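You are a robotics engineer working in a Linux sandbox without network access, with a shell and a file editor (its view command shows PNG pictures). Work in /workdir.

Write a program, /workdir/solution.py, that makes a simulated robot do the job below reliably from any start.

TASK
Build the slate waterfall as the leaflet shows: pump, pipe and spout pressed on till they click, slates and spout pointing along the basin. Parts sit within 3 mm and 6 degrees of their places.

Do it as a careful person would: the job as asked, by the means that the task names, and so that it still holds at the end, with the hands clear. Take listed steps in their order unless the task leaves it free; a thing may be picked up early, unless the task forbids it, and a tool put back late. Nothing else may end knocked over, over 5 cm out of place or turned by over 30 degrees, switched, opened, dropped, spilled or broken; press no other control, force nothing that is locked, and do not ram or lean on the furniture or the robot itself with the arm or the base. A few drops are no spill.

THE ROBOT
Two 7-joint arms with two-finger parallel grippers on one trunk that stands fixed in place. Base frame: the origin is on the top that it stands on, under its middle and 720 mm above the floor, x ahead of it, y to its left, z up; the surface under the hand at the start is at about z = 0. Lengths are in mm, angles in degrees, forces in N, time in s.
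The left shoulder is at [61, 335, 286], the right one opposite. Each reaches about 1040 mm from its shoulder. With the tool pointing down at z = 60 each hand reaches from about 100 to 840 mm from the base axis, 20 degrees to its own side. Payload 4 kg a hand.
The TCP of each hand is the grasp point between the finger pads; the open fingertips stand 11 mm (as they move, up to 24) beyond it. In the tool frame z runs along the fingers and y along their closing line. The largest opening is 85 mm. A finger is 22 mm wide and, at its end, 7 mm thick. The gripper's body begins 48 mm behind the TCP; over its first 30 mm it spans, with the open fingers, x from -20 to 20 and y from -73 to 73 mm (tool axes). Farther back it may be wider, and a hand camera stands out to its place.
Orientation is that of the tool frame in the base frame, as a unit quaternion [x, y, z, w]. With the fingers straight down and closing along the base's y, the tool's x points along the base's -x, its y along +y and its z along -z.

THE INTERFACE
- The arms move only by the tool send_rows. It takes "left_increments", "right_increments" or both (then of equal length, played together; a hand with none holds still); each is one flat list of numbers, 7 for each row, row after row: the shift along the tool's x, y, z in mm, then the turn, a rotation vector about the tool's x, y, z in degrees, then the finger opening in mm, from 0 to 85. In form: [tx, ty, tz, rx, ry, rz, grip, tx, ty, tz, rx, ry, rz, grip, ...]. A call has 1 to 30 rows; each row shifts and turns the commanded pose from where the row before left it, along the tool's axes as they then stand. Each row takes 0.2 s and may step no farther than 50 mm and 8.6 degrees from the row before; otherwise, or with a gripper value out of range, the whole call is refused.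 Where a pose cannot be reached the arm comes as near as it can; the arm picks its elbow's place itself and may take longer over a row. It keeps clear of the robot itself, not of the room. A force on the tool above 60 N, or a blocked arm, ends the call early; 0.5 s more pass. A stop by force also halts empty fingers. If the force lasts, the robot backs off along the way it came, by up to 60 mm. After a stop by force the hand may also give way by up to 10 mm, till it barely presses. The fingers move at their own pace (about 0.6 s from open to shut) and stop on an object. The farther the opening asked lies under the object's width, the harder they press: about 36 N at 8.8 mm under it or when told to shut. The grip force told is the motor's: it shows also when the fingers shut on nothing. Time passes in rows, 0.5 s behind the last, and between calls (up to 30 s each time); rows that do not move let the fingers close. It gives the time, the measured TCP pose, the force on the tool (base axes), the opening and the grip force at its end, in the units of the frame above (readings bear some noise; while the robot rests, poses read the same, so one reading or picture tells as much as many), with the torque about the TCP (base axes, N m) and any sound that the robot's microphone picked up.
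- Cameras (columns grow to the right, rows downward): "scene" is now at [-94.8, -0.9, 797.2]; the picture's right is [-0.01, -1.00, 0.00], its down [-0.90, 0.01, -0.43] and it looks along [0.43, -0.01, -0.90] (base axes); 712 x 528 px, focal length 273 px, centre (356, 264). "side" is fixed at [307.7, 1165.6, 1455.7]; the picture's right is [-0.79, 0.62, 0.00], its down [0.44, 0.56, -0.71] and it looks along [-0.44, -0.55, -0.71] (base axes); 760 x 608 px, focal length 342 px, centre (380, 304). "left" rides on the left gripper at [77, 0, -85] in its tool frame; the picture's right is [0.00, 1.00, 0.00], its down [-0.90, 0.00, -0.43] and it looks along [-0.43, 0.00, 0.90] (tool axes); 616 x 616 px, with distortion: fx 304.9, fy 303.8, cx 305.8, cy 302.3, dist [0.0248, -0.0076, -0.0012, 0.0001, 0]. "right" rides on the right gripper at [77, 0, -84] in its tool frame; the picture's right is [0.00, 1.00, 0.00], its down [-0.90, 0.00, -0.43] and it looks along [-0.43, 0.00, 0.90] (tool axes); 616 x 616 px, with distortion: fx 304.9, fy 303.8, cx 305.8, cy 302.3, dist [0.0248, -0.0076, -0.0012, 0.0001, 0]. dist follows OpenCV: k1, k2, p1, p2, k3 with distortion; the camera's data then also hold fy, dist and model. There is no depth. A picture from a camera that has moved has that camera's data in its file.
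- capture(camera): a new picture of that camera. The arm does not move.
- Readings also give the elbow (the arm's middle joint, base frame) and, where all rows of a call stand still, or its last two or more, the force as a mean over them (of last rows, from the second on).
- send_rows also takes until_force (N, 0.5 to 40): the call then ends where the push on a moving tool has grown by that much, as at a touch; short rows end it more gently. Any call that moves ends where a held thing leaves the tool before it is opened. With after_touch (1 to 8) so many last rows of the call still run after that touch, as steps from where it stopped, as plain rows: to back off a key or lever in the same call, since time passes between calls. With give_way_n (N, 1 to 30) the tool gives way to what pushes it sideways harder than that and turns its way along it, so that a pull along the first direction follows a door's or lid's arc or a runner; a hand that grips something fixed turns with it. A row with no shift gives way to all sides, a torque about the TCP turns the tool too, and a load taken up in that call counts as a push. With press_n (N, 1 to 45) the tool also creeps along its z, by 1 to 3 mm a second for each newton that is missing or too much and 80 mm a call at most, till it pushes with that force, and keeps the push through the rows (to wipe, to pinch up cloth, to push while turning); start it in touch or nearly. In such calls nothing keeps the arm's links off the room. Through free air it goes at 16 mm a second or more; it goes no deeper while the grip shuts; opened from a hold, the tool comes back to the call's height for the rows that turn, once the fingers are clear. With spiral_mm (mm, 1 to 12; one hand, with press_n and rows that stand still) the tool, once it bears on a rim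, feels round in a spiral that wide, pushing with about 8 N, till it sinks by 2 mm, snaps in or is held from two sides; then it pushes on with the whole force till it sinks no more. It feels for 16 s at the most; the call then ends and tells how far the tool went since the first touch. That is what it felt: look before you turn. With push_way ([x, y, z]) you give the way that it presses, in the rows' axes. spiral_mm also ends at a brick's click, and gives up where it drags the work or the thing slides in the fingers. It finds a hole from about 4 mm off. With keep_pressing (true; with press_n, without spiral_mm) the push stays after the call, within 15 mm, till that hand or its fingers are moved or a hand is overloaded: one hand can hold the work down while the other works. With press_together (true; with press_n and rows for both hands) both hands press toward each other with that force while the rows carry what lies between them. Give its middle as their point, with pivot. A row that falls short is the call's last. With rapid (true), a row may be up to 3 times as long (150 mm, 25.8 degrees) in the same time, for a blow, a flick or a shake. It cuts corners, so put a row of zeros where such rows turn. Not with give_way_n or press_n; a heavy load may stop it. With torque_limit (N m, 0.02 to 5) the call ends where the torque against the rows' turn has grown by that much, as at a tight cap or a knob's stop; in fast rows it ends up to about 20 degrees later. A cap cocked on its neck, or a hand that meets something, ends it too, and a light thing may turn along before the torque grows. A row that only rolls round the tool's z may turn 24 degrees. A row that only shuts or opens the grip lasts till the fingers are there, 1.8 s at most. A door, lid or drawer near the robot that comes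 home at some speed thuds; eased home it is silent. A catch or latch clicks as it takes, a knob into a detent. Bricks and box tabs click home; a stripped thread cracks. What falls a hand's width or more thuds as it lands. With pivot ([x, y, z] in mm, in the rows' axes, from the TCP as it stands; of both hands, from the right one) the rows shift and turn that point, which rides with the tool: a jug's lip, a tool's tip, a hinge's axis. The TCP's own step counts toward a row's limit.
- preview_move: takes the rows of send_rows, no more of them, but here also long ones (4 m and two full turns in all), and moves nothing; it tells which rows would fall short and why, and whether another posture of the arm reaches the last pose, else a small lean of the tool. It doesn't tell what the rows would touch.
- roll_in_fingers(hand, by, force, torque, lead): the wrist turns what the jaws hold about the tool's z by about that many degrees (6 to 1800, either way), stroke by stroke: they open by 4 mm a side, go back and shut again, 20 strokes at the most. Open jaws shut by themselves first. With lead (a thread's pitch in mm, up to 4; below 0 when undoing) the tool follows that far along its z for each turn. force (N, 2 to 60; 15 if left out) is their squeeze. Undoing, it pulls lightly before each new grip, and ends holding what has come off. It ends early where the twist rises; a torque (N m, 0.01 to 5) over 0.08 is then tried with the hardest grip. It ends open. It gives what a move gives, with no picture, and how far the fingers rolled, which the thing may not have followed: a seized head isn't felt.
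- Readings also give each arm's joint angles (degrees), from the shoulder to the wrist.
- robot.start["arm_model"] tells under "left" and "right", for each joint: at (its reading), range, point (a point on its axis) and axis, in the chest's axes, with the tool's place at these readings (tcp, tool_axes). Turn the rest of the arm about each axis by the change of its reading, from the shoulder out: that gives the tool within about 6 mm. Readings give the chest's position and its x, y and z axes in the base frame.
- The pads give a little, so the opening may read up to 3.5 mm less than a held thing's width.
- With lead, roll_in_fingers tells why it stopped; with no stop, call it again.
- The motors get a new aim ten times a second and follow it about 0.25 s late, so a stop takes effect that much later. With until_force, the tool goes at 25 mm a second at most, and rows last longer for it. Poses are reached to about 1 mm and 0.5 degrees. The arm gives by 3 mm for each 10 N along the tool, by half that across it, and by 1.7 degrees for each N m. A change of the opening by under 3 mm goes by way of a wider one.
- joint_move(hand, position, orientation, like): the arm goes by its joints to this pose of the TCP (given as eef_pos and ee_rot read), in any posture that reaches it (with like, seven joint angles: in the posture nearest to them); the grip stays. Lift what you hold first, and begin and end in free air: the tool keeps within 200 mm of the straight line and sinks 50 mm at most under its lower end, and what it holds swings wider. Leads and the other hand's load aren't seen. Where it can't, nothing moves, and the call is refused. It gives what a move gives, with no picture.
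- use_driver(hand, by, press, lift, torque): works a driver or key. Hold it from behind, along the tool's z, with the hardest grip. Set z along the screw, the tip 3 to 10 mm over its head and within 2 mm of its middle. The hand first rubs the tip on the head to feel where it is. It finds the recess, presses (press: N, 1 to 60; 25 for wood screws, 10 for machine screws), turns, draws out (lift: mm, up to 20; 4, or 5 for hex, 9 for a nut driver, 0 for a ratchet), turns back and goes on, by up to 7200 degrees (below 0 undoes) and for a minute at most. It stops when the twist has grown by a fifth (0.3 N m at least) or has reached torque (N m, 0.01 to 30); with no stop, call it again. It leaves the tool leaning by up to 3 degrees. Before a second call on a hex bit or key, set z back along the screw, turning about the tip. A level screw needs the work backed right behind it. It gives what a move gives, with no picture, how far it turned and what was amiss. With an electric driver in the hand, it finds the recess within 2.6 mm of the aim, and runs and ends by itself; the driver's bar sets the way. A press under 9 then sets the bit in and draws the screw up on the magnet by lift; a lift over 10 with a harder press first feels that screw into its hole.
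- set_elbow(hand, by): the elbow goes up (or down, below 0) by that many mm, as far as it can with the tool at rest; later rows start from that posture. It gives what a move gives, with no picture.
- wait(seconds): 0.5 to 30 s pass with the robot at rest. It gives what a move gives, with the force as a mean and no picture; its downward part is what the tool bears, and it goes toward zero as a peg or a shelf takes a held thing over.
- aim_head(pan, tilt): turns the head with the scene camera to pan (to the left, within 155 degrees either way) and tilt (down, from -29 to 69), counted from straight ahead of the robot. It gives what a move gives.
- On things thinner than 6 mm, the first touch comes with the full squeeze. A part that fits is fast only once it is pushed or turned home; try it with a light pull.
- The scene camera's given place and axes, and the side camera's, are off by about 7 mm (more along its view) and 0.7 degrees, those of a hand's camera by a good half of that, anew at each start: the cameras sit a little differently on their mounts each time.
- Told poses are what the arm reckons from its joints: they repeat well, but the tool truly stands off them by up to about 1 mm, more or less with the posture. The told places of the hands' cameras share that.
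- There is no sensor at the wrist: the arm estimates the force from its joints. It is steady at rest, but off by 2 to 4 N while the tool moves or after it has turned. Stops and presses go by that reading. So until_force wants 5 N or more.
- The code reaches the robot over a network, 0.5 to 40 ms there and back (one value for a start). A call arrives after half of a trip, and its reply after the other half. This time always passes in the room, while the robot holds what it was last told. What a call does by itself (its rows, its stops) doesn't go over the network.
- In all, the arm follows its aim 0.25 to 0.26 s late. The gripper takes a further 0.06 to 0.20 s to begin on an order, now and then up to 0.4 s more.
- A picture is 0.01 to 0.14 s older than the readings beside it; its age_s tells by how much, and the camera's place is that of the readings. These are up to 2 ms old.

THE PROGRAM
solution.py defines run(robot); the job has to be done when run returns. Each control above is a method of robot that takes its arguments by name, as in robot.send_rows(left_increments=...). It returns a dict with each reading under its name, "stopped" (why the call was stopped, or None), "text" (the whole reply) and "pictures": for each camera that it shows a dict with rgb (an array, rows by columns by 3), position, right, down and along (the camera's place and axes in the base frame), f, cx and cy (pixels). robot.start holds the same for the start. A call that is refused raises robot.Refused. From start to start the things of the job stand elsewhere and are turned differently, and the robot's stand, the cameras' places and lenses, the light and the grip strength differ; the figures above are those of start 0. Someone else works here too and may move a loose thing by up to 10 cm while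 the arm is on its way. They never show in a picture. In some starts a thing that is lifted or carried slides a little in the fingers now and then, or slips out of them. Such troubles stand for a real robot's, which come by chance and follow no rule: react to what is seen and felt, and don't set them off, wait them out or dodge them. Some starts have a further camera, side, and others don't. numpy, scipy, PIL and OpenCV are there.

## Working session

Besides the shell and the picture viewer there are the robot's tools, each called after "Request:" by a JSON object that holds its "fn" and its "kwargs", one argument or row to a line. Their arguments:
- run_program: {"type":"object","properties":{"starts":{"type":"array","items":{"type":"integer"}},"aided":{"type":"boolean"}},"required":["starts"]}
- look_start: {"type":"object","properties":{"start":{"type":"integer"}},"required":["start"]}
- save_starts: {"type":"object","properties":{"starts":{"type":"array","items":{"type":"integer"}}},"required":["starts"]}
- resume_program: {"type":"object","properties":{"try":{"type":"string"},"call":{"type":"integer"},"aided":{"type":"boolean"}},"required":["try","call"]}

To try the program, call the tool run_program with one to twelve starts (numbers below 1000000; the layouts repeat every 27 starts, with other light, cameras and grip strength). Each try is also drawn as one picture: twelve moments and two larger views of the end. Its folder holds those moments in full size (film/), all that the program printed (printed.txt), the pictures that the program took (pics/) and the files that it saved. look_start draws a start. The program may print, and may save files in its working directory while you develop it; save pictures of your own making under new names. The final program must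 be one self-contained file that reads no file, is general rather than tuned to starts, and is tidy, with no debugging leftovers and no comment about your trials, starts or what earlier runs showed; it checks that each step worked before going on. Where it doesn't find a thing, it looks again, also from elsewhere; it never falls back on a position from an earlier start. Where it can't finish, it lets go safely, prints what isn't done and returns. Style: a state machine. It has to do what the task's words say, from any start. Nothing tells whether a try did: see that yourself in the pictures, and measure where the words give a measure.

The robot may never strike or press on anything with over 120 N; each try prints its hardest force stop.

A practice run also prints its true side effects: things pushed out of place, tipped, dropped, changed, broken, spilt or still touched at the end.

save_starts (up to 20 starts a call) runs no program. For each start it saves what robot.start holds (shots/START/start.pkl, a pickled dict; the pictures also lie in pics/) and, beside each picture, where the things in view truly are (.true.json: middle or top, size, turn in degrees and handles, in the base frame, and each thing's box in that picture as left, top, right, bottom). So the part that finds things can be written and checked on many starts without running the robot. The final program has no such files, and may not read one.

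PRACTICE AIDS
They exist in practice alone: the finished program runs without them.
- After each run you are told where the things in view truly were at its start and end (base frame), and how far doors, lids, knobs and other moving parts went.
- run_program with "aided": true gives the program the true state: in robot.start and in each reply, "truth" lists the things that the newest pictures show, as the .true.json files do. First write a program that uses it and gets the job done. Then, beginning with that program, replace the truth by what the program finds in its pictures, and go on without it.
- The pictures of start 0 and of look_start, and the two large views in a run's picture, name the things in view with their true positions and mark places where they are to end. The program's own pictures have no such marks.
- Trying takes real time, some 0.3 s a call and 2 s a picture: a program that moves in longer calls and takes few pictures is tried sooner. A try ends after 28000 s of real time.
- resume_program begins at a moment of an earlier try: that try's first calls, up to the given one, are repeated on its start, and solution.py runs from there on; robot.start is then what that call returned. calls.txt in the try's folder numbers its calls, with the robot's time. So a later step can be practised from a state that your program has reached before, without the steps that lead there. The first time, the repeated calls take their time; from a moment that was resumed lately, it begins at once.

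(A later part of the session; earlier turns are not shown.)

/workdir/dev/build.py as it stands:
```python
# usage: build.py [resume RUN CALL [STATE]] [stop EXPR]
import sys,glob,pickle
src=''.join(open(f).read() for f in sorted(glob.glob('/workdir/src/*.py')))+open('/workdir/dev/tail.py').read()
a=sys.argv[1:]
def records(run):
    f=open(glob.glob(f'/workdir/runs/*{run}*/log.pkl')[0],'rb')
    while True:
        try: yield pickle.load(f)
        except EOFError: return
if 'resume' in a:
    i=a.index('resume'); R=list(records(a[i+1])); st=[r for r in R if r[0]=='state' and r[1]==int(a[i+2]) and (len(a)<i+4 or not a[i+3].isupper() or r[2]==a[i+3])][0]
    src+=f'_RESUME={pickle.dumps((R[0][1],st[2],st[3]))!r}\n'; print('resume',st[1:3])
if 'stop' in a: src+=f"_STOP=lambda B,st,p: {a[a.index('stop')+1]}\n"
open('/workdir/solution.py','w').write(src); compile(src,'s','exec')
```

Request:
{"fn": "run_program", "kwargs": {
  "starts": [1051,1055,1056,1057,1060,1061,1063,1064,1066,1067,1068,1070]
}}

```text
start 1051: the program ran to its end; ended at 802 s after 424 calls; force stops 0; side effects: none; picture: runs/030_start1051/film.png
truly, at the start (base frame, mm): filter block middle [173.0, 105.0, 17.0], turned 172.0 degrees; basin grate middle [402.0, 345.0, 22.0], turned -90.0 degrees; long slate middle [263.0, -205.0, 20.0], turned -90.0 degrees; medium slate middle [347.0, -188.0, 21.0], turned -90.0 degrees; short slate middle [423.0, -137.0, 21.0], turned -75.0 degrees; potted button fern middle [345.0, -281.0, 56.0], turned 31.0 degrees; potted button fern middle [183.0, -141.0, 46.0], turned -2.0 degrees; water pump middle [219.0, 350.0, 30.0], turned -24.0 degrees; riser pipe middle [272.0, 415.0, 75.0], turned -90.0 degrees; brass spout middle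 [174.0, -14.0, 14.0], turned 153.0 degrees; wooden shirt tray middle [565.0, -25.0, 609.0], turned -90.0 degrees; folded yellow t-shirt middle [568.0, -28.0, 637.0], turned -89.0 degrees; waterfall basin middle [347.0, 110.0, 38.0], turned -90.0 degrees; slate waterfall leaflet middle [602.0, -75.0, 133.0], turned -89.0 degrees; slate waterfall board middle [347.0, 25.0, 16.0], turned -90.0 degrees; yellow t-shirt middle [610.0, 279.0, 32.0], its own corners (two of the hem, then the upper outer ends) [[531.0, 275.0, 1.0], [603.0, 283.0, 1.0], [659.0, 181.0, 1.0], [555.0, 356.0, 1.0]], the middle of its top edge [694.0, 257.0, 5.0], 20% lying open
truly, at the end (base frame, mm): basin grate middle [347.0, 110.0, 70.0], turned -90.0 degrees; long slate middle [365.0, 120.0, 91.0], turned -90.0 degrees; medium slate middle [365.0, 137.0, 112.0], turned -90.0 degrees; short slate middle [365.0, 152.0, 134.0], turned -90.0 degrees; potted button fern middle [307.0, 49.0, 83.0], turned 29.0 degrees; potted button fern middle [307.0, 169.0, 83.0], turned 86.0 degrees; water pump middle [365.0, 165.0, 38.0], turned 90.0 degrees; riser pipe middle [365.0, 165.0, 111.0], turned 145.0 degrees; brass spout middle [365.0, 151.0, 177.0], turned -91.0 degrees; plant guide card middle [-76.0, -781.0, 109.0], turned -158.0 degrees; long tweezers middle [-28.0, -879.0, 165.0], turned -159.0 degrees; planting stick middle [-17.0, -879.0, 159.0], turned -158.0 degrees; clip jar middle [-40.0, -868.0, 123.0], turned 88.0 degrees; paper napkin middle [-95.0, -808.0, 40.0], its own corners [[-15.0, -719.0, 40.0], [-185.0, -727.0, 40.0], [-176.0, -897.0, 40.0], [-6.0, -888.0, 40.0]], 100% lying open; kitchen scale middle [270.0, 670.0, 169.0], turned -90.0 degrees; plastic beaker middle [-221.0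, -844.0, 81.0], turned 180.0 degrees
truly, parts that move: dial turns from 0 (shut) to 355 (open) degrees: 0 at the start, 0 to 0 on the way, 0 at the end; kitchen scale tare button slides from 0 (shut) to 2 (open) mm: -0 at the start, -0 to -0 on the way, -0 at the end; saucers drawer slides from 0 (shut) to 270 (open) mm: 0 at the start, 0 to 0 on the way, 0 at the end; clip jar lid turns from 0 (shut) to 220 (open) degrees: 220 at the start, 220 to 220 on the way, 220 at the end
The waterfall is built.

start 1055: the program ran to its end; ended at 916 s after 473 calls; force stops 0; side effects: none; picture: runs/030_start1055/film.png
truly, at the start (base frame, mm): filter block middle [177.0, 172.0, 17.0], turned -1.0 degrees; basin grate middle [402.0, 345.0, 22.0], turned -90.0 degrees; long slate middle [263.0, -205.0, 20.0], turned -90.0 degrees; medium slate middle [347.0, -188.0, 21.0], turned -90.0 degrees; short slate middle [449.0, -189.0, 21.0], turned -31.0 degrees; potted button fern middle [182.0, -216.0, 46.0], turned 174.0 degrees; potted button fern middle [399.0, -419.0, 46.0], turned -167.0 degrees; water pump middle [187.0, 357.0, 26.0], turned 140.0 degrees; riser pipe middle [272.0, 415.0, 75.0], turned -90.0 degrees; brass spout middle [463.0, -67.0, 24.0], turned -67.0 degrees; wooden shirt tray middle [565.0, -25.0, 609.0], turned -90.0 degrees; waterfall basin middle [347.0, 110.0, 38.0], turned -90.0 degrees; folded yellow t-shirt middle [566.0, -25.0, 616.0], turned -91.0 degrees; folded yellow t-shirt middle [568.0, -28.0, 637.0], turned -89.0 degrees; slate waterfall leaflet middle [602.0, -115.0, 133.0], turned -90.0 degrees; slate waterfall board middle [347.0, 25.0, 16.0], turned -90.0 degrees
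truly, at the end (base frame, mm): filter block middle [365.0, 122.0, 35.0], turned 90.0 degrees; basin grate middle [347.0, 109.0, 70.0], turned -90.0 degrees; long slate middle [365.0, 121.0, 91.0], turned -90.0 degrees; medium slate middle [366.0, 137.0, 112.0], turned -90.0 degrees; short slate middle [366.0, 153.0, 134.0], turned -90.0 degrees; potted button fern middle [307.0, 168.0, 83.0], turned 46.0 degrees; potted button fern middle [307.0, 48.0, 83.0], turned -60.0 degrees; water pump middle [365.0, 165.0, 38.0], turned 90.0 degrees; riser pipe middle [365.0, 165.0, 111.0], turned 141.0 degrees; brass spout middle [365.0, 151.0, 177.0], turned -90.0 degrees; plant guide card middle [-76.0, -781.0, 109.0], turned -158.0 degrees; clip jar lid middle [-126.0, -865.0, 159.0], turned to 220.0 degrees (shut 0.0, open 220.0); long tweezers middle [-28.0, -879.0, 165.0], turned -159.0 degrees; planting stick middle [-17.0, -879.0, 159.0], turned -158.0 degrees; clip jar clip middle [29.0, -870.0, 162.0], turned to 150.0 degrees (shut 0.0, open 150.0); crumpled paper towel middle [-58.0, -876.0, 129.0], turned -168.0 degrees
truly, parts that move: dial turns from 0 (shut) to 355 (open) degrees: 0 at the start, 0 to 0 on the way, 0 at the end; clip jar lid turns from 0 (shut) to 220 (open) degrees: 220 at the start, 220 to 220 on the way, 220 at the end; clip jar clip turns from 0 (shut) to 150 (open) degrees: 150 at the start, 150 to 150 on the way, 150 at the end; kitchen scale tare button slides from 0 (shut) to 2 (open) mm: -0 at the start, -0 to -0 on the way, -0 at the end; saucers drawer slides from 0 (shut) to 270 (open) mm: 0 at the start, 0 to 0 on the way, 0 at the end
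PICK: the short slate does not show where it was
The waterfall is built.

start 1056: the program ran to its end; ended at 980 s after 496 calls; force stops 0; side effects: none; picture: runs/030_start1056/film.png
truly, at the start (base frame, mm): filter block middle [209.0, 419.0, 27.0], turned -54.0 degrees; basin grate middle [402.0, 345.0, 22.0], turned -90.0 degrees; long slate middle [263.0, -205.0, 20.0], turned -90.0 degrees; medium slate middle [347.0, -188.0, 21.0], turned -90.0 degrees; short slate middle [430.0, -203.0, 21.0], turned 62.0 degrees; potted button fern middle [340.0, -287.0, 56.0], turned -102.0 degrees; potted button fern middle [429.0, -76.0, 56.0], turned -101.0 degrees; water pump middle [179.0, 308.0, 25.0], turned -16.0 degrees; riser pipe middle [272.0, 415.0, 75.0], turned -90.0 degrees; brass spout middle [385.0, -427.0, 14.0], turned 9.0 degrees; waterfall basin middle [347.0, 110.0, 38.0], turned -90.0 degrees; wooden shirt tray middle [565.0, -25.0, 609.0], turned -90.0 degrees; folded yellow t-shirt middle [566.0, -25.0, 616.0], turned -91.0 degrees; slate waterfall board middle [347.0, 25.0, 16.0], turned -90.0 degrees; folded yellow t-shirt middle [568.0, -28.0, 637.0], turned -89.0 degrees; slate waterfall leaflet middle [601.0, -117.0, 133.0], turned -91.0 degrees
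truly, at the end (base frame, mm): filter block middle [366.0, 121.0, 35.0], turned -90.0 degrees; basin grate middle [348.0, 109.0, 70.0], turned -90.0 degrees; long slate middle [365.0, 120.0, 91.0], turned -90.0 degrees; medium slate middle [365.0, 137.0, 112.0], turned -90.0 degrees; short slate middle [365.0, 153.0, 134.0], turned -90.0 degrees; potted button fern middle [308.0, 48.0, 83.0], turned -131.0 degrees; potted button fern middle [308.0, 168.0, 83.0], turned -29.0 degrees; water pump middle [365.0, 165.0, 38.0], turned -90.0 degrees; riser pipe middle [365.0, 165.0, 111.0], turned -154.0 degrees; brass spout middle [365.0, 151.0, 177.0], turned -90.0 degrees; plant guide card middle [-76.0, -781.0, 109.0], turned -158.0 degrees; clip jar lid middle [-126.0, -865.0, 159.0], turned to 220.0 degrees (shut 0.0, open 220.0); planting stick middle [-17.0, -879.0, 159.0], turned -158.0 degrees; crumpled paper towel middle [-58.0, -876.0, 129.0], turned -168.0 degrees; clip jar middle [-40.0, -868.0, 123.0], turned 88.0 degrees; paper napkin middle [-95.0, -808.0, 40.0], its own corners [[-15.0, -719.0, 40.0], [-185.0, -727.0, 40.0], [-176.0, -897.0, 40.0], [-6.0, -888.0, 40.0]], 100% lying open
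truly, parts that move: dial turns from 0 (shut) to 355 (open) degrees: 0 at the start, 0 to 0 on the way, 0 at the end; clip jar lid turns from 0 (shut) to 220 (open) degrees: 220 at the start, 220 to 220 on the way, 220 at the end; kitchen scale tare button slides from 0 (shut) to 2 (open) mm: -0 at the start, -0 to -0 on the way, -0 at the end; saucers drawer slides from 0 (shut) to 270 (open) mm: 0 at the start, 0 to 0 on the way, 0 at the end; clip jar clip turns from 0 (shut) to 150 (open) degrees: 150 at the start, 150 to 150 on the way, 150 at the end
The waterfall is built.

start 1057: the program ran to its end; ended at 775 s after 432 calls; force stops 0; side effects: none; picture: runs/030_start1057/film.png
truly, at the start (base frame, mm): filter block middle [208.0, 385.0, 27.0], turned -4.0 degrees; basin grate middle [402.0, 345.0, 22.0], turned -90.0 degrees; long slate middle [177.0, -64.0, 10.0], turned -85.0 degrees; medium slate middle [347.0, -188.0, 21.0], turned -90.0 degrees; short slate middle [399.0, -410.0, 19.0], turned 146.0 degrees; potted button fern middle [374.0, -278.0, 56.0], turned -117.0 degrees; potted button fern middle [208.0, -309.0, 56.0], turned 82.0 degrees; water pump middle [173.0, 104.0, 20.0], turned 154.0 degrees; riser pipe middle [272.0, 415.0, 75.0], turned -90.0 degrees; brass spout middle [456.0, -4.0, 24.0], turned -101.0 degrees; wooden shirt tray middle [565.0, -25.0, 609.0], turned -90.0 degrees; folded yellow t-shirt middle [566.0, -25.0, 616.0], turned -91.0 degrees; waterfall basin middle [347.0, 110.0, 38.0], turned -90.0 degrees; folded yellow t-shirt middle [568.0, -28.0, 637.0], turned -89.0 degrees; slate waterfall leaflet middle [602.0, -115.0, 133.0], turned -90.0 degrees; slate waterfall board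 middle [347.0, 25.0, 16.0], turned -90.0 degrees
truly, at the end (base frame, mm): basin grate middle [347.0, 109.0, 70.0], turned -90.0 degrees; long slate middle [366.0, 121.0, 91.0], turned -90.0 degrees; medium slate middle [365.0, 138.0, 112.0], turned -90.0 degrees; short slate middle [366.0, 154.0, 134.0], turned -90.0 degrees; potted button fern middle [307.0, 168.0, 83.0], turned 2.0 degrees; potted button fern middle [307.0, 48.0, 83.0], turned 77.0 degrees; water pump middle [365.0, 165.0, 38.0], turned 90.0 degrees; riser pipe middle [365.0, 165.0, 111.0], turned 144.0 degrees; brass spout middle [365.0, 151.0, 177.0], turned -91.0 degrees; plant guide card middle [-76.0, -781.0, 109.0], turned -158.0 degrees; planting stick middle [-17.0, -879.0, 159.0], turned -158.0 degrees; crumpled paper towel middle [-58.0, -876.0, 129.0], turned -168.0 degrees; clip jar middle [-40.0, -868.0, 123.0], turned 88.0 degrees; paper napkin middle [-95.0, -808.0, 40.0], its own corners [[-15.0, -719.0, 40.0], [-185.0, -727.0, 40.0], [-176.0, -897.0, 40.0], [-6.0, -888.0, 40.0]], 100% lying open; kitchen scale middle [270.0, 670.0, 169.0], turned -90.0 degrees; plastic beaker middle [-221.0, -844.0, 81.0], turned 180.0 degrees
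truly, parts that move: dial turns from 0 (shut) to 355 (open) degrees: 0 at the start, 0 to 0 on the way, 0 at the end; kitchen scale tare button slides from 0 (shut) to 2 (open) mm: -0 at the start, -0 to -0 on the way, -0 at the end; saucers drawer slides from 0 (shut) to 270 (open) mm: 0 at the start, 0 to 0 on the way, 0 at the end; clip jar clip turns from 0 (shut) to 150 (open) degrees: 150 at the start, 150 to 150 on the way, 150 at the end; clip jar lid turns from 0 (shut) to 220 (open) degrees: 220 at the start, 220 to 220 on the way, 220 at the end
The waterfall is built.

start 1060: the program ran to its end; ended at 1055 s after 535 calls; force stops 0; side effects: none; picture: runs/030_start1060/film.png
truly, at the start (base frame, mm): filter block middle [175.0, 93.0, 12.0], turned -144.0 degrees; basin grate middle [402.0, 345.0, 22.0], turned -90.0 degrees; long slate middle [198.0, -298.0, 19.0], turned 169.0 degrees; medium slate middle [347.0, -188.0, 21.0], turned -90.0 degrees; short slate middle [431.0, -172.0, 21.0], turned -90.0 degrees; potted button fern middle [424.0, -97.0, 56.0], turned 20.0 degrees; potted button fern middle [322.0, -440.0, 42.0], turned 75.0 degrees; water pump middle [184.0, 358.0, 25.0], turned 64.0 degrees; riser pipe middle [272.0, 415.0, 75.0], turned -90.0 degrees; brass spout middle [437.0, -316.0, 24.0], turned -23.0 degrees; wooden shirt tray middle [565.0, -25.0, 609.0], turned -90.0 degrees; folded yellow t-shirt middle [566.0, -25.0, 616.0], turned -91.0 degrees; waterfall basin middle [347.0, 110.0, 38.0], turned -90.0 degrees; slate waterfall board middle [347.0, 25.0, 16.0], turned -90.0 degrees; slate waterfall leaflet middle [602.0, -115.0, 133.0], turned -90.0 degrees
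truly, at the end (base frame, mm): basin grate middle [347.0, 109.0, 70.0], turned -90.0 degrees; long slate middle [365.0, 120.0, 91.0], turned -90.0 degrees; medium slate middle [366.0, 137.0, 112.0], turned -90.0 degrees; short slate middle [366.0, 153.0, 134.0], turned -90.0 degrees; potted button fern middle [306.0, 168.0, 83.0], turned 95.0 degrees; potted button fern middle [307.0, 48.0, 83.0], turned -161.0 degrees; water pump middle [365.0, 165.0, 38.0], turned 90.0 degrees; riser pipe middle [365.0, 165.0, 111.0], turned 140.0 degrees; brass spout middle [365.0, 151.0, 177.0], turned -90.0 degrees; plant guide card middle [-76.0, -781.0, 109.0], turned -158.0 degrees; crumpled paper towel middle [-58.0, -876.0, 129.0], turned -168.0 degrees; clip jar middle [-40.0, -868.0, 123.0], turned 88.0 degrees; paper napkin middle [-95.0, -808.0, 40.0], its own corners [[-15.0, -719.0, 40.0], [-185.0, -727.0, 40.0], [-176.0, -897.0, 40.0], [-6.0, -888.0, 40.0]], 100% lying open; kitchen scale middle [270.0, 670.0, 169.0], turned -90.0 degrees; plastic beaker middle [-221.0, -844.0, 81.0], turned 180.0 degrees; saucers drawer middle [205.0, 759.0, 15.0], slid to 0.0 (shut 0.0, open 270.0)
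truly, parts that move: dial turns from 0 (shut) to 355 (open) degrees: 0 at the start, 0 to 0 on the way, 0 at the end; clip jar lid turns from 0 (shut) to 220 (open) degrees: 220 at the start, 220 to 220 on the way, 220 at the end; kitchen scale tare button slides from 0 (shut) to 2 (open) mm: -0 at the start, -0 to -0 on the way, -0 at the end; saucers drawer slides from 0 (shut) to 270 (open) mm: 0 at the start, 0 to 0 on the way, 0 at the end; clip jar clip turns from 0 (shut) to 150 (open) degrees: 150 at the start, 150 to 150 on the way, 150 at the end
The waterfall is built.

start 1061: the program ran to its end; ended at 1020 s after 516 calls; force stops 0; side effects: none; picture: runs/030_start1061/film.png
truly, at the start (base frame, mm): filter block middle [182.0, 167.0, 17.0], turned 50.0 degrees; basin grate middle [402.0, 345.0, 22.0], turned -90.0 degrees; long slate middle [263.0, -205.0, 20.0], turned -90.0 degrees; medium slate middle [347.0, -188.0, 21.0], turned -90.0 degrees; short slate middle [447.0, -117.0, 21.0], turned -72.0 degrees; potted button fern middle [297.0, -415.0, 46.0], turned 170.0 degrees; potted button fern middle [477.0, -366.0, 56.0], turned 119.0 degrees; water pump middle [213.0, 463.0, 27.0], turned 61.0 degrees; riser pipe middle [272.0, 415.0, 75.0], turned -90.0 degrees; brass spout middle [452.0, -31.0, 24.0], turned 42.0 degrees; waterfall basin middle [347.0, 110.0, 38.0], turned -90.0 degrees; wooden shirt tray middle [565.0, -25.0, 609.0], turned -90.0 degrees; folded yellow t-shirt middle [566.0, -25.0, 616.0], turned -91.0 degrees; folded yellow t-shirt middle [568.0, -28.0, 637.0], turned -89.0 degrees; slate waterfall leaflet middle [602.0, -115.0, 133.0], turned -90.0 degrees; slate waterfall board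 middle [347.0, 25.0, 16.0], turned -90.0 degrees
truly, at the end (base frame, mm): filter block middle [366.0, 122.0, 35.0], turned 90.0 degrees; basin grate middle [348.0, 109.0, 70.0], turned -90.0 degrees; long slate middle [365.0, 121.0, 91.0], turned -90.0 degrees; medium slate middle [366.0, 137.0, 112.0], turned -90.0 degrees; short slate middle [366.0, 154.0, 134.0], turned -90.0 degrees; potted button fern middle [308.0, 48.0, 83.0], turned -88.0 degrees; potted button fern middle [308.0, 169.0, 83.0], turned -16.0 degrees; riser pipe middle [365.0, 165.0, 111.0], turned 154.0 degrees; brass spout middle [365.0, 151.0, 177.0], turned -91.0 degrees; plant guide card middle [-76.0, -781.0, 109.0], turned -158.0 degrees; long tweezers middle [-28.0, -879.0, 165.0], turned -159.0 degrees; planting stick middle [-17.0, -879.0, 159.0], turned -158.0 degrees; clip jar middle [-40.0, -868.0, 123.0], turned 88.0 degrees; paper napkin middle [-95.0, -808.0, 40.0], its own corners [[-15.0, -719.0, 40.0], [-185.0, -727.0, 40.0], [-176.0, -897.0, 40.0], [-6.0, -888.0, 40.0]], 100% lying open; kitchen scale middle [270.0, 670.0, 169.0], turned -90.0 degrees; plastic beaker middle [-221.0, -844.0, 81.0], turned 180.0 degrees
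truly, parts that move: dial turns from 0 (shut) to 355 (open) degrees: 0 at the start, 0 to 0 on the way, 0 at the end; clip jar lid turns from 0 (shut) to 220 (open) degrees: 220 at the start, 220 to 220 on the way, 220 at the end; kitchen scale tare button slides from 0 (shut) to 2 (open) mm: -0 at the start, -0 to -0 on the way, -0 at the end; saucers drawer slides from 0 (shut) to 270 (open) mm: 0 at the start, 0 to 0 on the way, 0 at the end; clip jar clip turns from 0 (shut) to 150 (open) degrees: 150 at the start, 150 to 150 on the way, 150 at the end
The waterfall is built.

start 1063: the program ran to its end; ended at 1038 s after 526 calls; force stops 0; side effects: none; picture: runs/030_start1063/film.png
truly, at the start (base frame, mm): filter block middle [177.0, 380.0, 27.0], turned -42.0 degrees; basin grate middle [352.0, 345.0, 22.0], turned -90.0 degrees; long slate middle [213.0, -205.0, 20.0], turned -90.0 degrees; medium slate middle [297.0, -188.0, 21.0], turned -90.0 degrees; short slate middle [410.0, -371.0, 21.0], turned -108.0 degrees; potted button fern middle [160.0, -348.0, 56.0], turned 154.0 degrees; potted button fern middle [396.0, -152.0, 56.0], turned 61.0 degrees; water pump middle [122.0, 52.0, 20.0], turned -116.0 degrees; riser pipe middle [222.0, 415.0, 75.0], turned -90.0 degrees; brass spout middle [307.0, -392.0, 24.0], turned 20.0 degrees; slate waterfall leaflet middle [552.0, -115.0, 133.0], turned -90.0 degrees; waterfall basin middle [297.0, 110.0, 38.0], turned -90.0 degrees; slate waterfall board middle [297.0, 25.0, 16.0], turned -90.0 degrees; yellow t-shirt middle [560.0, 279.0, 32.0], its own corners (two of the hem, then the upper outer ends) [[481.0, 275.0, 1.0], [553.0, 283.0, 1.0], [609.0, 181.0, 1.0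], [505.0, 356.0, 1.0]], the middle of its top edge [644.0, 257.0, 5.0], 20% lying open; wooden shirt tray middle [515.0, -25.0, 609.0], turned -90.0 degrees; folded yellow t-shirt middle [516.0, -25.0, 616.0], turned -91.0 degrees
truly, at the end (base frame, mm): filter block middle [315.0, 122.0, 35.0], turned -90.0 degrees; basin grate middle [298.0, 110.0, 70.0], turned -90.0 degrees; long slate middle [315.0, 121.0, 91.0], turned -90.0 degrees; medium slate middle [315.0, 137.0, 112.0], turned -90.0 degrees; short slate middle [315.0, 154.0, 134.0], turned -90.0 degrees; potted button fern middle [258.0, 48.0, 83.0], turned -21.0 degrees; potted button fern middle [257.0, 169.0, 83.0], turned 101.0 degrees; water pump middle [315.0, 165.0, 38.0], turned 90.0 degrees; brass spout middle [315.0, 151.0, 177.0], turned -90.0 degrees; plant guide card middle [-125.0, -781.0, 109.0], turned -158.0 degrees; kitchen scale middle [220.0, 670.0, 169.0], turned -90.0 degrees; clip jar middle [-89.0, -868.0, 123.0], turned 88.0 degrees; crumpled paper towel middle [-107.0, -876.0, 129.0], turned -168.0 degrees; paper napkin middle [-145.0, -808.0, 40.0], its own corners [[-65.0, -719.0, 40.0], [-234.0, -728.0, 40.0], [-225.0, -897.0, 40.0], [-56.0, -888.0, 40.0]], 100% lying open; plastic beaker middle [-271.0, -844.0, 81.0], turned -180.0 degrees; saucers drawer middle [155.0, 759.0, 15.0], slid to 0.0 (shut 0.0, open 270.0)
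truly, parts that move: dial turns from 0 (shut) to 355 (open) degrees: 0 at the start, 0 to 0 on the way, 0 at the end; kitchen scale tare button slides from 0 (shut) to 2 (open) mm: -0 at the start, -0 to -0 on the way, -0 at the end; saucers drawer slides from 0 (shut) to 270 (open) mm: 0 at the start, 0 to 0 on the way, 0 at the end; clip jar lid turns from 0 (shut) to 220 (open) degrees: 220 at the start, 220 to 220 on the way, 220 at the end; clip jar clip turns from 0 (shut) to 150 (open) degrees: 150 at the start, 150 to 150 on the way, 150 at the end
PICK: the pump does not show where it was
PICK: the spout slipped out of the fingers
The waterfall is built.

start 1064: the program ran to its end; ended at 924 s after 466 calls; force stops 0; side effects: none; picture: runs/030_start1064/film.png
truly, at the start (base frame, mm): filter block middle [180.0, 363.0, 12.0], turned -28.0 degrees; basin grate middle [402.0, 345.0, 22.0], turned -90.0 degrees; long slate middle [263.0, -205.0, 20.0], turned -90.0 degrees; medium slate middle [217.0, -361.0, 21.0], turned 53.0 degrees; short slate middle [172.0, -143.0, 16.0], turned -171.0 degrees; potted button fern middle [163.0, -211.0, 46.0], turned 35.0 degrees; potted button fern middle [433.0, -390.0, 56.0], turned -124.0 degrees; water pump middle [168.0, 131.0, 20.0], turned -146.0 degrees; riser pipe middle [272.0, 415.0, 75.0], turned -90.0 degrees; brass spout middle [467.0, -73.0, 24.0], turned 80.0 degrees; wooden shirt tray middle [565.0, -25.0, 609.0], turned -90.0 degrees; folded yellow t-shirt middle [566.0, -25.0, 616.0], turned -91.0 degrees; waterfall basin middle [347.0, 110.0, 38.0], turned -90.0 degrees; folded yellow t-shirt middle [568.0, -28.0, 637.0], turned -89.0 degrees; slate waterfall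 leaflet middle [602.0, -115.0, 133.0], turned -90.0 degrees; slate waterfall board middle [347.0, 25.0, 16.0], turned -90.0 degrees
truly, at the end (base frame, mm): filter block middle [366.0, 122.0, 35.0], turned -90.0 degrees; basin grate middle [347.0, 109.0, 70.0], turned -90.0 degrees; long slate middle [366.0, 120.0, 91.0], turned -90.0 degrees; medium slate middle [366.0, 138.0, 112.0], turned -90.0 degrees; short slate middle [365.0, 153.0, 134.0], turned -90.0 degrees; potted button fern middle [308.0, 169.0, 83.0], turned -107.0 degrees; potted button fern middle [307.0, 48.0, 83.0], turned -90.0 degrees; water pump middle [365.0, 165.0, 38.0], turned -90.0 degrees; riser pipe middle [365.0, 165.0, 111.0], turned 146.0 degrees; brass spout middle [365.0, 151.0, 177.0], turned -90.0 degrees; plant guide card middle [-75.0, -781.0, 109.0], turned -158.0 degrees; clip jar lid middle [-125.0, -865.0, 159.0], turned to 220.0 degrees (shut 0.0, open 220.0); long tweezers middle [-28.0, -879.0, 165.0], turned -159.0 degrees; planting stick middle [-17.0, -879.0, 159.0], turned -158.0 degrees; crumpled paper towel middle [-57.0, -876.0, 129.0], turned -168.0 degrees; clip jar middle [-39.0, -868.0, 123.0], turned 88.0 degrees
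truly, parts that move: dial turns from 0 (shut) to 355 (open) degrees: 0 at the start, 0 to 0 on the way, 0 at the end; clip jar lid turns from 0 (shut) to 220 (open) degrees: 220 at the start, 220 to 220 on the way, 220 at the end; kitchen scale tare button slides from 0 (shut) to 2 (open) mm: -0 at the start, -0 to -0 on the way, -0 at the end; saucers drawer slides from 0 (shut) to 270 (open) mm: 0 at the start, 0 to 0 on the way, 0 at the end; clip jar clip turns from 0 (shut) to 150 (open) degrees: 150 at the start, 150 to 150 on the way, 150 at the end
The waterfall is built.

start 1066: the program ran to its end; ended at 808 s after 435 calls; force stops 0; side effects: none; picture: runs/030_start1066/film.png
truly, at the start (base frame, mm): filter block middle [235.0, 362.0, 27.0], turned 6.0 degrees; basin grate middle [402.0, 345.0, 22.0], turned -90.0 degrees; long slate middle [263.0, -205.0, 20.0], turned -90.0 degrees; medium slate middle [347.0, -188.0, 21.0], turned -90.0 degrees; short slate middle [171.0, -226.0, 11.0], turned -127.0 degrees; potted button fern middle [318.0, -415.0, 46.0], turned -44.0 degrees; potted button fern middle [447.0, -184.0, 56.0], turned -46.0 degrees; water pump middle [462.0, 173.0, 30.0], turned -154.0 degrees; riser pipe middle [272.0, 415.0, 75.0], turned -90.0 degrees; brass spout middle [462.0, -46.0, 24.0], turned -95.0 degrees; wooden shirt tray middle [565.0, -25.0, 609.0], turned -90.0 degrees; folded yellow t-shirt middle [566.0, -25.0, 616.0], turned -91.0 degrees; folded yellow t-shirt middle [568.0, -28.0, 637.0], turned -89.0 degrees; waterfall basin middle [347.0, 110.0, 38.0], turned -90.0 degrees; slate waterfall leaflet middle [602.0, -115.0, 133.0], turned -90.0 degrees; slate waterfall board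 middle [347.0, 25.0, 16.0], turned -90.0 degrees
truly, at the end (base frame, mm): filter block middle [366.0, 121.0, 35.0], turned 90.0 degrees; basin grate middle [348.0, 109.0, 70.0], turned -90.0 degrees; long slate middle [365.0, 121.0, 91.0], turned -90.0 degrees; medium slate middle [366.0, 137.0, 112.0], turned -90.0 degrees; short slate middle [366.0, 152.0, 134.0], turned -90.0 degrees; potted button fern middle [308.0, 48.0, 83.0], turned 55.0 degrees; potted button fern middle [308.0, 168.0, 83.0], turned 4.0 degrees; water pump middle [365.0, 165.0, 38.0], turned 90.0 degrees; riser pipe middle [365.0, 165.0, 111.0], turned 142.0 degrees; brass spout middle [365.0, 151.0, 177.0], turned -90.0 degrees; plant guide card middle [-76.0, -781.0, 109.0], turned -158.0 degrees; clip jar lid middle [-126.0, -865.0, 159.0], turned to 220.0 degrees (shut 0.0, open 220.0); long tweezers middle [-28.0, -879.0, 165.0], turned -159.0 degrees; planting stick middle [-17.0, -879.0, 159.0], turned -158.0 degrees; crumpled paper towel middle [-58.0, -876.0, 129.0], turned -168.0 degrees; clip jar middle [-40.0, -868.0, 123.0], turned 88.0 degrees
truly, parts that move: dial turns from 0 (shut) to 355 (open) degrees: 0 at the start, 0 to 0 on the way, 0 at the end; clip jar lid turns from 0 (shut) to 220 (open) degrees: 220 at the start, 220 to 220 on the way, 220 at the end; kitchen scale tare button slides from 0 (shut) to 2 (open) mm: -0 at the start, -0 to -0 on the way, -0 at the end; saucers drawer slides from 0 (shut) to 270 (open) mm: 0 at the start, 0 to 0 on the way, 0 at the end; clip jar clip turns from 0 (shut) to 150 (open) degrees: 150 at the start, 150 to 150 on the way, 150 at the end
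The waterfall is built.

start 1067: the program ran to its end; ended at 870 s after 445 calls; force stops 0; side effects: none; picture: runs/030_start1067/film.png
truly, at the start (base frame, mm): filter block middle [186.0, 133.0, 22.0], turned -123.0 degrees; basin grate middle [402.0, 345.0, 22.0], turned -90.0 degrees; long slate middle [263.0, -205.0, 20.0], turned -90.0 degrees; medium slate middle [347.0, -188.0, 21.0], turned -90.0 degrees; short slate middle [178.0, -254.0, 17.0], turned -21.0 degrees; potted button fern middle [177.0, -163.0, 46.0], turned -82.0 degrees; potted button fern middle [453.0, -343.0, 56.0], turned 32.0 degrees; water pump middle [464.0, 89.0, 30.0], turned 73.0 degrees; riser pipe middle [272.0, 415.0, 75.0], turned -90.0 degrees; brass spout middle [277.0, -419.0, 14.0], turned 139.0 degrees; wooden shirt tray middle [565.0, -25.0, 609.0], turned -90.0 degrees; waterfall basin middle [347.0, 110.0, 38.0], turned -90.0 degrees; folded yellow t-shirt middle [566.0, -25.0, 616.0], turned -91.0 degrees; folded yellow t-shirt middle [568.0, -28.0, 637.0], turned -89.0 degrees; slate waterfall board middle [347.0, 25.0, 16.0], turned -90.0 degrees; slate waterfall leaflet middle [602.0, -115.0, 133.0], turned -90.0 degrees
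truly, at the end (base frame, mm): basin grate middle [347.0, 109.0, 70.0], turned -90.0 degrees; long slate middle [365.0, 120.0, 91.0], turned -90.0 degrees; medium slate middle [365.0, 137.0, 112.0], turned -90.0 degrees; short slate middle [365.0, 154.0, 134.0], turned -90.0 degrees; potted button fern middle [307.0, 48.0, 83.0], turned 10.0 degrees; potted button fern middle [307.0, 168.0, 83.0], turned -94.0 degrees; riser pipe middle [365.0, 165.0, 111.0], turned 144.0 degrees; brass spout middle [365.0, 151.0, 177.0], turned -90.0 degrees; plant guide card middle [-76.0, -781.0, 109.0], turned -158.0 degrees; crumpled paper towel middle [-58.0, -876.0, 129.0], turned -168.0 degrees; clip jar middle [-40.0, -868.0, 123.0], turned 88.0 degrees; paper napkin middle [-95.0, -808.0, 40.0], its own corners [[-15.0, -719.0, 40.0], [-185.0, -727.0, 40.0], [-176.0, -897.0, 40.0], [-6.0, -888.0, 40.0]], 100% lying open; kitchen scale middle [270.0, 670.0, 169.0], turned -90.0 degrees; plastic beaker middle [-221.0, -844.0, 81.0], turned 180.0 degrees; saucers drawer middle [205.0, 759.0, 15.0], slid to 0.0 (shut 0.0, open 270.0); plastic beaker middle [221.0, -834.0, 81.0], turned 180.0 degrees
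truly, parts that move: dial turns from 0 (shut) to 355 (open) degrees: 0 at the start, 0 to 0 on the way, 0 at the end; clip jar lid turns from 0 (shut) to 220 (open) degrees: 220 at the start, 220 to 220 on the way, 220 at the end; kitchen scale tare button slides from 0 (shut) to 2 (open) mm: -0 at the start, -0 to -0 on the way, -0 at the end; saucers drawer slides from 0 (shut) to 270 (open) mm: 0 at the start, 0 to 0 on the way, 0 at the end; clip jar clip turns from 0 (shut) to 150 (open) degrees: 150 at the start, 150 to 150 on the way, 150 at the end
The waterfall is built.

start 1068: the program ran to its end; ended at 895 s after 469 calls; force stops 0; side effects: none; picture: runs/030_start1068/film.png
truly, at the start (base frame, mm): filter block middle [208.0, 350.0, 27.0], turned 54.0 degrees; basin grate middle [402.0, 345.0, 22.0], turned -90.0 degrees; long slate middle [263.0, -205.0, 20.0], turned -90.0 degrees; medium slate middle [447.0, -145.0, 21.0], turned -96.0 degrees; short slate middle [180.0, -309.0, 17.0], turned -28.0 degrees; potted button fern middle [429.0, -420.0, 46.0], turned 91.0 degrees; potted button fern middle [438.0, -46.0, 56.0], turned 7.0 degrees; water pump middle [214.0, 435.0, 30.0], turned -56.0 degrees; riser pipe middle [272.0, 415.0, 75.0], turned -90.0 degrees; brass spout middle [415.0, -354.0, 24.0], turned 83.0 degrees; wooden shirt tray middle [565.0, -25.0, 609.0], turned -90.0 degrees; folded yellow t-shirt middle [566.0, -25.0, 616.0], turned -91.0 degrees; waterfall basin middle [347.0, 110.0, 38.0], turned -90.0 degrees; folded yellow t-shirt middle [568.0, -28.0, 637.0], turned -89.0 degrees; slate waterfall leaflet middle [602.0, -115.0, 133.0], turned -90.0 degrees; slate waterfall board middle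 [347.0, 25.0, 16.0], turned -90.0 degrees
truly, at the end (base frame, mm): filter block middle [365.0, 121.0, 35.0], turned 90.0 degrees; basin grate middle [348.0, 109.0, 70.0], turned -90.0 degrees; long slate middle [365.0, 121.0, 91.0], turned -90.0 degrees; medium slate middle [365.0, 137.0, 112.0], turned -90.0 degrees; short slate middle [365.0, 154.0, 134.0], turned -90.0 degrees; potted button fern middle [308.0, 48.0, 83.0], turned -157.0 degrees; potted button fern middle [308.0, 168.0, 83.0], turned 72.0 degrees; water pump middle [365.0, 165.0, 38.0], turned -90.0 degrees; riser pipe middle [365.0, 165.0, 111.0], turned -143.0 degrees; brass spout middle [365.0, 151.0, 177.0], turned -90.0 degrees; plant guide card middle [-75.0, -781.0, 109.0], turned -158.0 degrees; clip jar lid middle [-125.0, -865.0, 159.0], turned to 220.0 degrees (shut 0.0, open 220.0); long tweezers middle [-28.0, -879.0, 165.0], turned -159.0 degrees; planting stick middle [-17.0, -879.0, 159.0], turned -158.0 degrees; crumpled paper towel middle [-57.0, -876.0, 129.0], turned -168.0 degrees; clip jar middle [-39.0, -868.0, 123.0], turned 88.0 degrees
truly, parts that move: dial turns from 0 (shut) to 355 (open) degrees: 0 at the start, 0 to 0 on the way, 0 at the end; clip jar lid turns from 0 (shut) to 220 (open) degrees: 220 at the start, 220 to 220 on the way, 220 at the end; saucers drawer slides from 0 (shut) to 270 (open) mm: 0 at the start, 0 to 0 on the way, 0 at the end; kitchen scale tare button slides from 0 (shut) to 2 (open) mm: -0 at the start, -0 to -0 on the way, -0 at the end
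The waterfall is built.

start 1070: the program ran to its end; ended at 1036 s after 535 calls; force stops 0; side effects: none; picture: runs/030_start1070/film.png
truly, at the start (base frame, mm): filter block middle [299.0, 322.0, 27.0], turned 23.0 degrees; basin grate middle [402.0, 345.0, 22.0], turned -90.0 degrees; long slate middle [263.0, -205.0, 20.0], turned -90.0 degrees; medium slate middle [373.0, -247.0, 21.0], turned 90.0 degrees; short slate middle [446.0, -111.0, 21.0], turned 111.0 degrees; potted button fern middle [223.0, -309.0, 56.0], turned 11.0 degrees; potted button fern middle [444.0, -214.0, 56.0], turned 96.0 degrees; water pump middle [173.0, 355.0, 20.0], turned -179.0 degrees; riser pipe middle [272.0, 415.0, 75.0], turned -90.0 degrees; brass spout middle [278.0, -395.0, 24.0], turned -139.0 degrees; wooden shirt tray middle [565.0, -25.0, 609.0], turned -90.0 degrees; folded yellow t-shirt middle [566.0, -25.0, 616.0], turned -91.0 degrees; waterfall basin middle [347.0, 110.0, 38.0], turned -90.0 degrees; folded yellow t-shirt middle [568.0, -28.0, 637.0], turned -89.0 degrees; slate waterfall leaflet middle [603.0, -133.0, 133.0], turned -89.0 degrees; slate waterfall board middle [347.0, 25.0, 16.0], turned -90.0 degrees
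truly, at the end (base frame, mm): basin grate middle [348.0, 109.0, 70.0], turned -90.0 degrees; long slate middle [365.0, 121.0, 91.0], turned -90.0 degrees; medium slate middle [365.0, 137.0, 112.0], turned -90.0 degrees; short slate middle [365.0, 153.0, 134.0], turned -90.0 degrees; potted button fern middle [308.0, 48.0, 83.0], turned 79.0 degrees; potted button fern middle [308.0, 168.0, 83.0], turned 141.0 degrees; water pump middle [365.0, 165.0, 38.0], turned -90.0 degrees; riser pipe middle [365.0, 165.0, 111.0], turned 140.0 degrees; brass spout middle [365.0, 151.0, 177.0], turned -91.0 degrees; plant guide card middle [-76.0, -781.0, 109.0], turned -158.0 degrees; kitchen scale tare button middle [184.0, 615.0, 179.0], slid to -0.0 (shut 0.0, open 2.0); long tweezers middle [-28.0, -879.0, 165.0], turned -159.0 degrees; planting stick middle [-17.0, -879.0, 159.0], turned -158.0 degrees; crumpled paper towel middle [-58.0, -876.0, 129.0], turned -168.0 degrees; clip jar middle [-40.0, -868.0, 123.0], turned 88.0 degrees; paper napkin middle [-95.0, -808.0, 40.0], its own corners [[-15.0, -719.0, 40.0], [-185.0, -727.0, 40.0], [-176.0, -897.0, 40.0], [-6.0, -888.0, 40.0]], 100% lying open
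truly, parts that move: dial turns from 0 (shut) to 355 (open) degrees: 0 at the start, 0 to 0 on the way, 0 at the end; clip jar lid turns from 0 (shut) to 220 (open) degrees: 220 at the start, 220 to 220 on the way, 220 at the end; kitchen scale tare button slides from 0 (shut) to 2 (open) mm: -0 at the start, -0 to -0 on the way, -0 at the end; saucers drawer slides from 0 (shut) to 270 (open) mm: 0 at the start, 0 to 0 on the way, 0 at the end; clip jar clip turns from 0 (shut) to 150 (open) degrees: 150 at the start, 150 to 150 on the way, 150 at the end
PICK: the filter block does not show where it was
CARRY: the filter block slipped out of the fingers
CARRY: the spout slipped out of the fingers
PICK: the spout slipped out of the fingers
The waterfall is built.
```

View /workdir/runs/030_start1070/film.png

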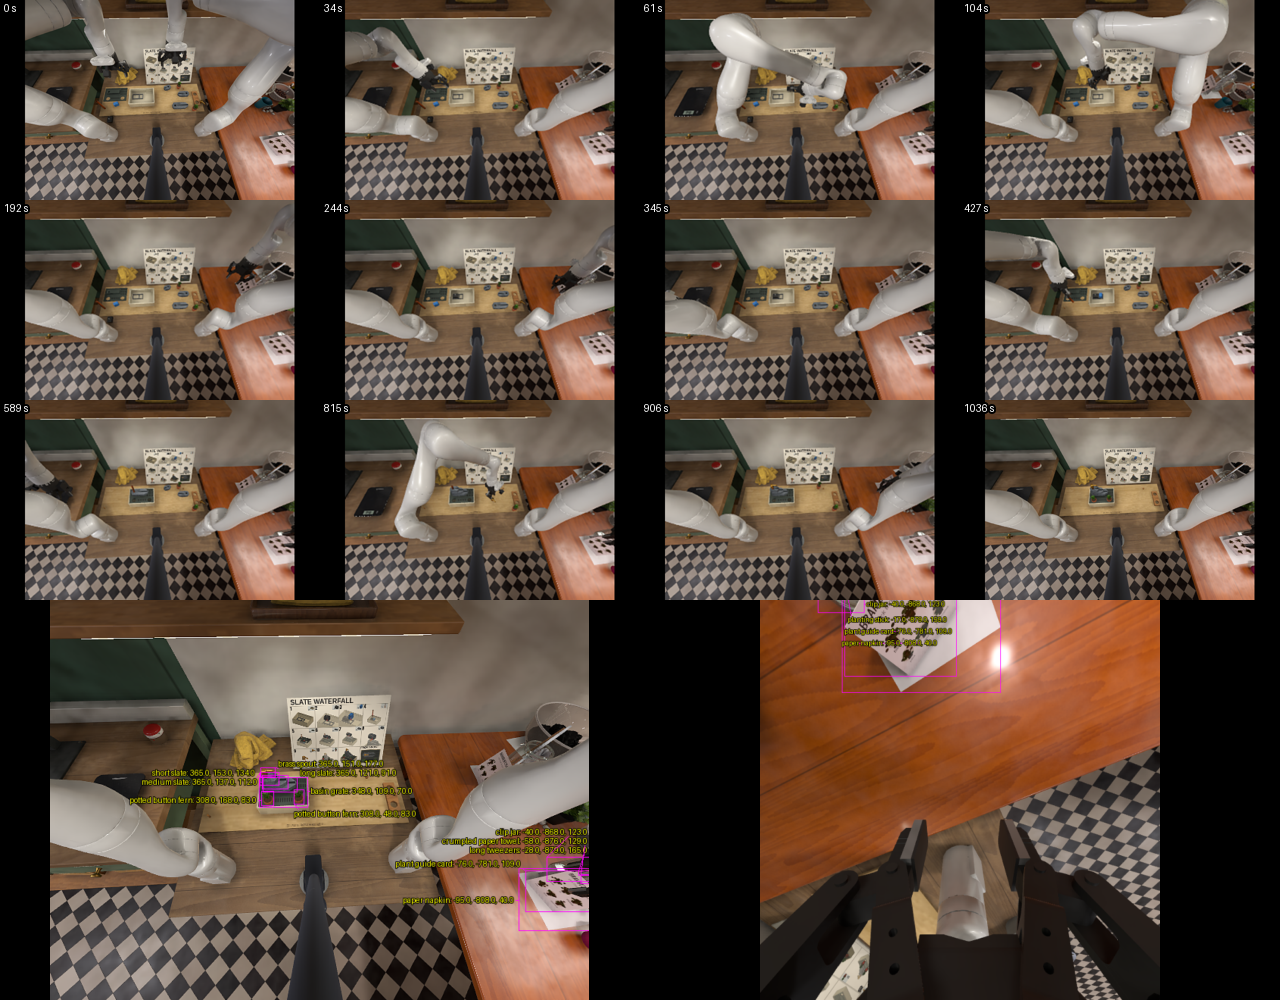

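```bash
cd /workdir; cp solution.py dev/final_v2.py; cp -r src dev/src_v2; python3 dev/build.py stop "'filter' in B.part.name and st.name=='PLAN'"
```

```text
(no output)
```

Request:
{"fn": "run_program", "kwargs": {
  "starts": [1051],
  "aided": true
}}

```text
start 1051: the program ran to its end; ended at 260 s after 111 calls; force stops 0; side effects: none; picture: runs/031_start1051/film.png
truly, at the start (base frame, mm): filter block middle [173.0, 105.0, 17.0], turned 172.0 degrees; basin grate middle [402.0, 345.0, 22.0], turned -90.0 degrees; long slate middle [263.0, -205.0, 20.0], turned -90.0 degrees; medium slate middle [347.0, -188.0, 21.0], turned -90.0 degrees; short slate middle [423.0, -137.0, 21.0], turned -75.0 degrees; potted button fern middle [345.0, -281.0, 56.0], turned 31.0 degrees; potted button fern middle [183.0, -141.0, 46.0], turned -2.0 degrees; water pump middle [219.0, 350.0, 30.0], turned -24.0 degrees; riser pipe middle [272.0, 415.0, 75.0], turned -90.0 degrees; brass spout middle [174.0, -14.0, 14.0], turned 153.0 degrees; wooden shirt tray middle [565.0, -25.0, 609.0], turned -90.0 degrees; folded yellow t-shirt middle [568.0, -28.0, 637.0], turned -89.0 degrees; waterfall basin middle [347.0, 110.0, 38.0], turned -90.0 degrees; slate waterfall leaflet middle [602.0, -75.0, 133.0], turned -89.0 degrees; slate waterfall board middle [347.0, 25.0, 16.0], turned -90.0 degrees; yellow t-shirt middle [610.0, 279.0, 32.0], its own corners (two of the hem, then the upper outer ends) [[531.0, 275.0, 1.0], [603.0, 283.0, 1.0], [659.0, 181.0, 1.0], [555.0, 356.0, 1.0]], the middle of its top edge [694.0, 257.0, 5.0], 20% lying open
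truly, at the end (base frame, mm): filter block middle [173.0, 105.0, 17.0], turned 172.0 degrees; basin grate middle [402.0, 345.0, 22.0], turned -90.0 degrees; long slate middle [263.0, -205.0, 20.0], turned -90.0 degrees; medium slate middle [347.0, -188.0, 21.0], turned -90.0 degrees; short slate middle [423.0, -137.0, 21.0], turned -75.0 degrees; potted button fern middle [345.0, -281.0, 56.0], turned 31.0 degrees; potted button fern middle [183.0, -141.0, 46.0], turned -2.0 degrees; water pump middle [365.0, 165.0, 38.0], turned 90.0 degrees; riser pipe middle [272.0, 415.0, 75.0], turned -90.0 degrees; brass spout middle [174.0, -14.0, 14.0], turned 153.0 degrees; waterfall basin middle [347.0, 110.0, 38.0], turned -90.0 degrees; slate waterfall board middle [347.0, 25.0, 16.0], turned -90.0 degrees; plant guide card middle [-76.0, -781.0, 109.0], turned -158.0 degrees; grooved post middle [232.0, 190.0, -177.0], turned 180.0 degrees; long tweezers middle [-28.0, -879.0, 165.0], turned -159.0 degrees; planting stick middle [-17.0, -879.0, 159.0], turned -158.0 degrees
truly, parts that move: dial turns from 0 (shut) to 355 (open) degrees: 0 at the start, 0 to 0 on the way, 0 at the end; kitchen scale tare button slides from 0 (shut) to 2 (open) mm: -0 at the start, -0 to -0 on the way, -0 at the end; saucers drawer slides from 0 (shut) to 270 (open) mm: 0 at the start, 0 to 0 on the way, 0 at the end
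#111 stopped by harness
#111 t=260 pics=29 cpu=54 real=451
```

```bash
cd /workdir; grep -E '^[A-Z]' runs/031_start1051/trace.txt | tail -3; n=$(grep '^LOCATE filter' runs/031_start1051/trace.txt | sed 's/.*#\([0-9]*\).*/\1/'); python3 dev/build.py resume 031_start1051 $n LOCATE stop "'pipe' in B.part.name"
```

```text
CHOOSE pump #101 t=235 cpu=51 real=413
LOCATE filter block #101 t=235 cpu=51 real=413
PLAN filter block #111 t=260 cpu=54 real=451
resume (101, 'LOCATE')
```

Request:
{"fn": "resume_program", "kwargs": {
  "try": "029_start1051",
  "call": 126,
  "aided": true
}}

```text
start 1051: the program ran to its end; ended at 395 s after 64 calls; force stops 0; side effects: none; picture: runs/032_start1051/film.png
truly, at the start (base frame, mm): filter block middle [173.0, 105.0, 17.0], turned 172.0 degrees; basin grate middle [402.0, 345.0, 22.0], turned -90.0 degrees; long slate middle [263.0, -205.0, 20.0], turned -90.0 degrees; medium slate middle [347.0, -188.0, 21.0], turned -90.0 degrees; short slate middle [423.0, -137.0, 21.0], turned -75.0 degrees; potted button fern middle [345.0, -281.0, 56.0], turned 31.0 degrees; potted button fern middle [183.0, -141.0, 46.0], turned -2.0 degrees; water pump middle [219.0, 350.0, 30.0], turned -24.0 degrees; riser pipe middle [272.0, 415.0, 75.0], turned -90.0 degrees; brass spout middle [174.0, -14.0, 14.0], turned 153.0 degrees; wooden shirt tray middle [565.0, -25.0, 609.0], turned -90.0 degrees; folded yellow t-shirt middle [568.0, -28.0, 637.0], turned -89.0 degrees; waterfall basin middle [347.0, 110.0, 38.0], turned -90.0 degrees; slate waterfall leaflet middle [602.0, -75.0, 133.0], turned -89.0 degrees; slate waterfall board middle [347.0, 25.0, 16.0], turned -90.0 degrees; yellow t-shirt middle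 [610.0, 279.0, 32.0], its own corners (two of the hem, then the upper outer ends) [[531.0, 275.0, 1.0], [603.0, 283.0, 1.0], [659.0, 181.0, 1.0], [555.0, 356.0, 1.0]], the middle of its top edge [694.0, 257.0, 5.0], 20% lying open
truly, at the end (base frame, mm): filter block middle [365.0, 122.0, 35.0], turned -90.0 degrees; basin grate middle [402.0, 345.0, 22.0], turned -90.0 degrees; long slate middle [263.0, -205.0, 20.0], turned -90.0 degrees; medium slate middle [347.0, -188.0, 21.0], turned -90.0 degrees; short slate middle [423.0, -137.0, 21.0], turned -75.0 degrees; potted button fern middle [345.0, -281.0, 56.0], turned 31.0 degrees; potted button fern middle [183.0, -141.0, 46.0], turned -2.0 degrees; water pump middle [365.0, 165.0, 38.0], turned 90.0 degrees; riser pipe middle [272.0, 415.0, 75.0], turned -90.0 degrees; brass spout middle [174.0, -14.0, 14.0], turned 153.0 degrees; waterfall basin middle [347.0, 110.0, 38.0], turned -90.0 degrees; slate waterfall board middle [347.0, 25.0, 16.0], turned -90.0 degrees; slate waterfall leaflet middle [602.0, -75.0, 133.0], turned -89.0 degrees; yellow t-shirt middle [610.0, 279.0, 32.0], its own corners (two of the hem, then the upper outer ends) [[531.0, 275.0, 1.0], [603.0, 283.0, 1.0], [659.0, 181.0, 1.0], [555.0, 356.0, 1.0]], the middle of its top edge [694.0, 257.0, 5.0], 20% lying open; kitchen scale middle [270.0, 670.0, 169.0], turned -90.0 degrees; grooved post middle [232.0, 190.0, -177.0], turned 180.0 degrees
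truly, parts that move: dial turns from 0 (shut) to 355 (open) degrees: 0 at the start, 0 to 0 on the way, 0 at the end; saucers drawer slides from 0 (shut) to 270 (open) mm: 0 at the start, 0 to 0 on the way, 0 at the end
#64 stopped by harness
#64 t=395 pics=16 cpu=20 real=180
```

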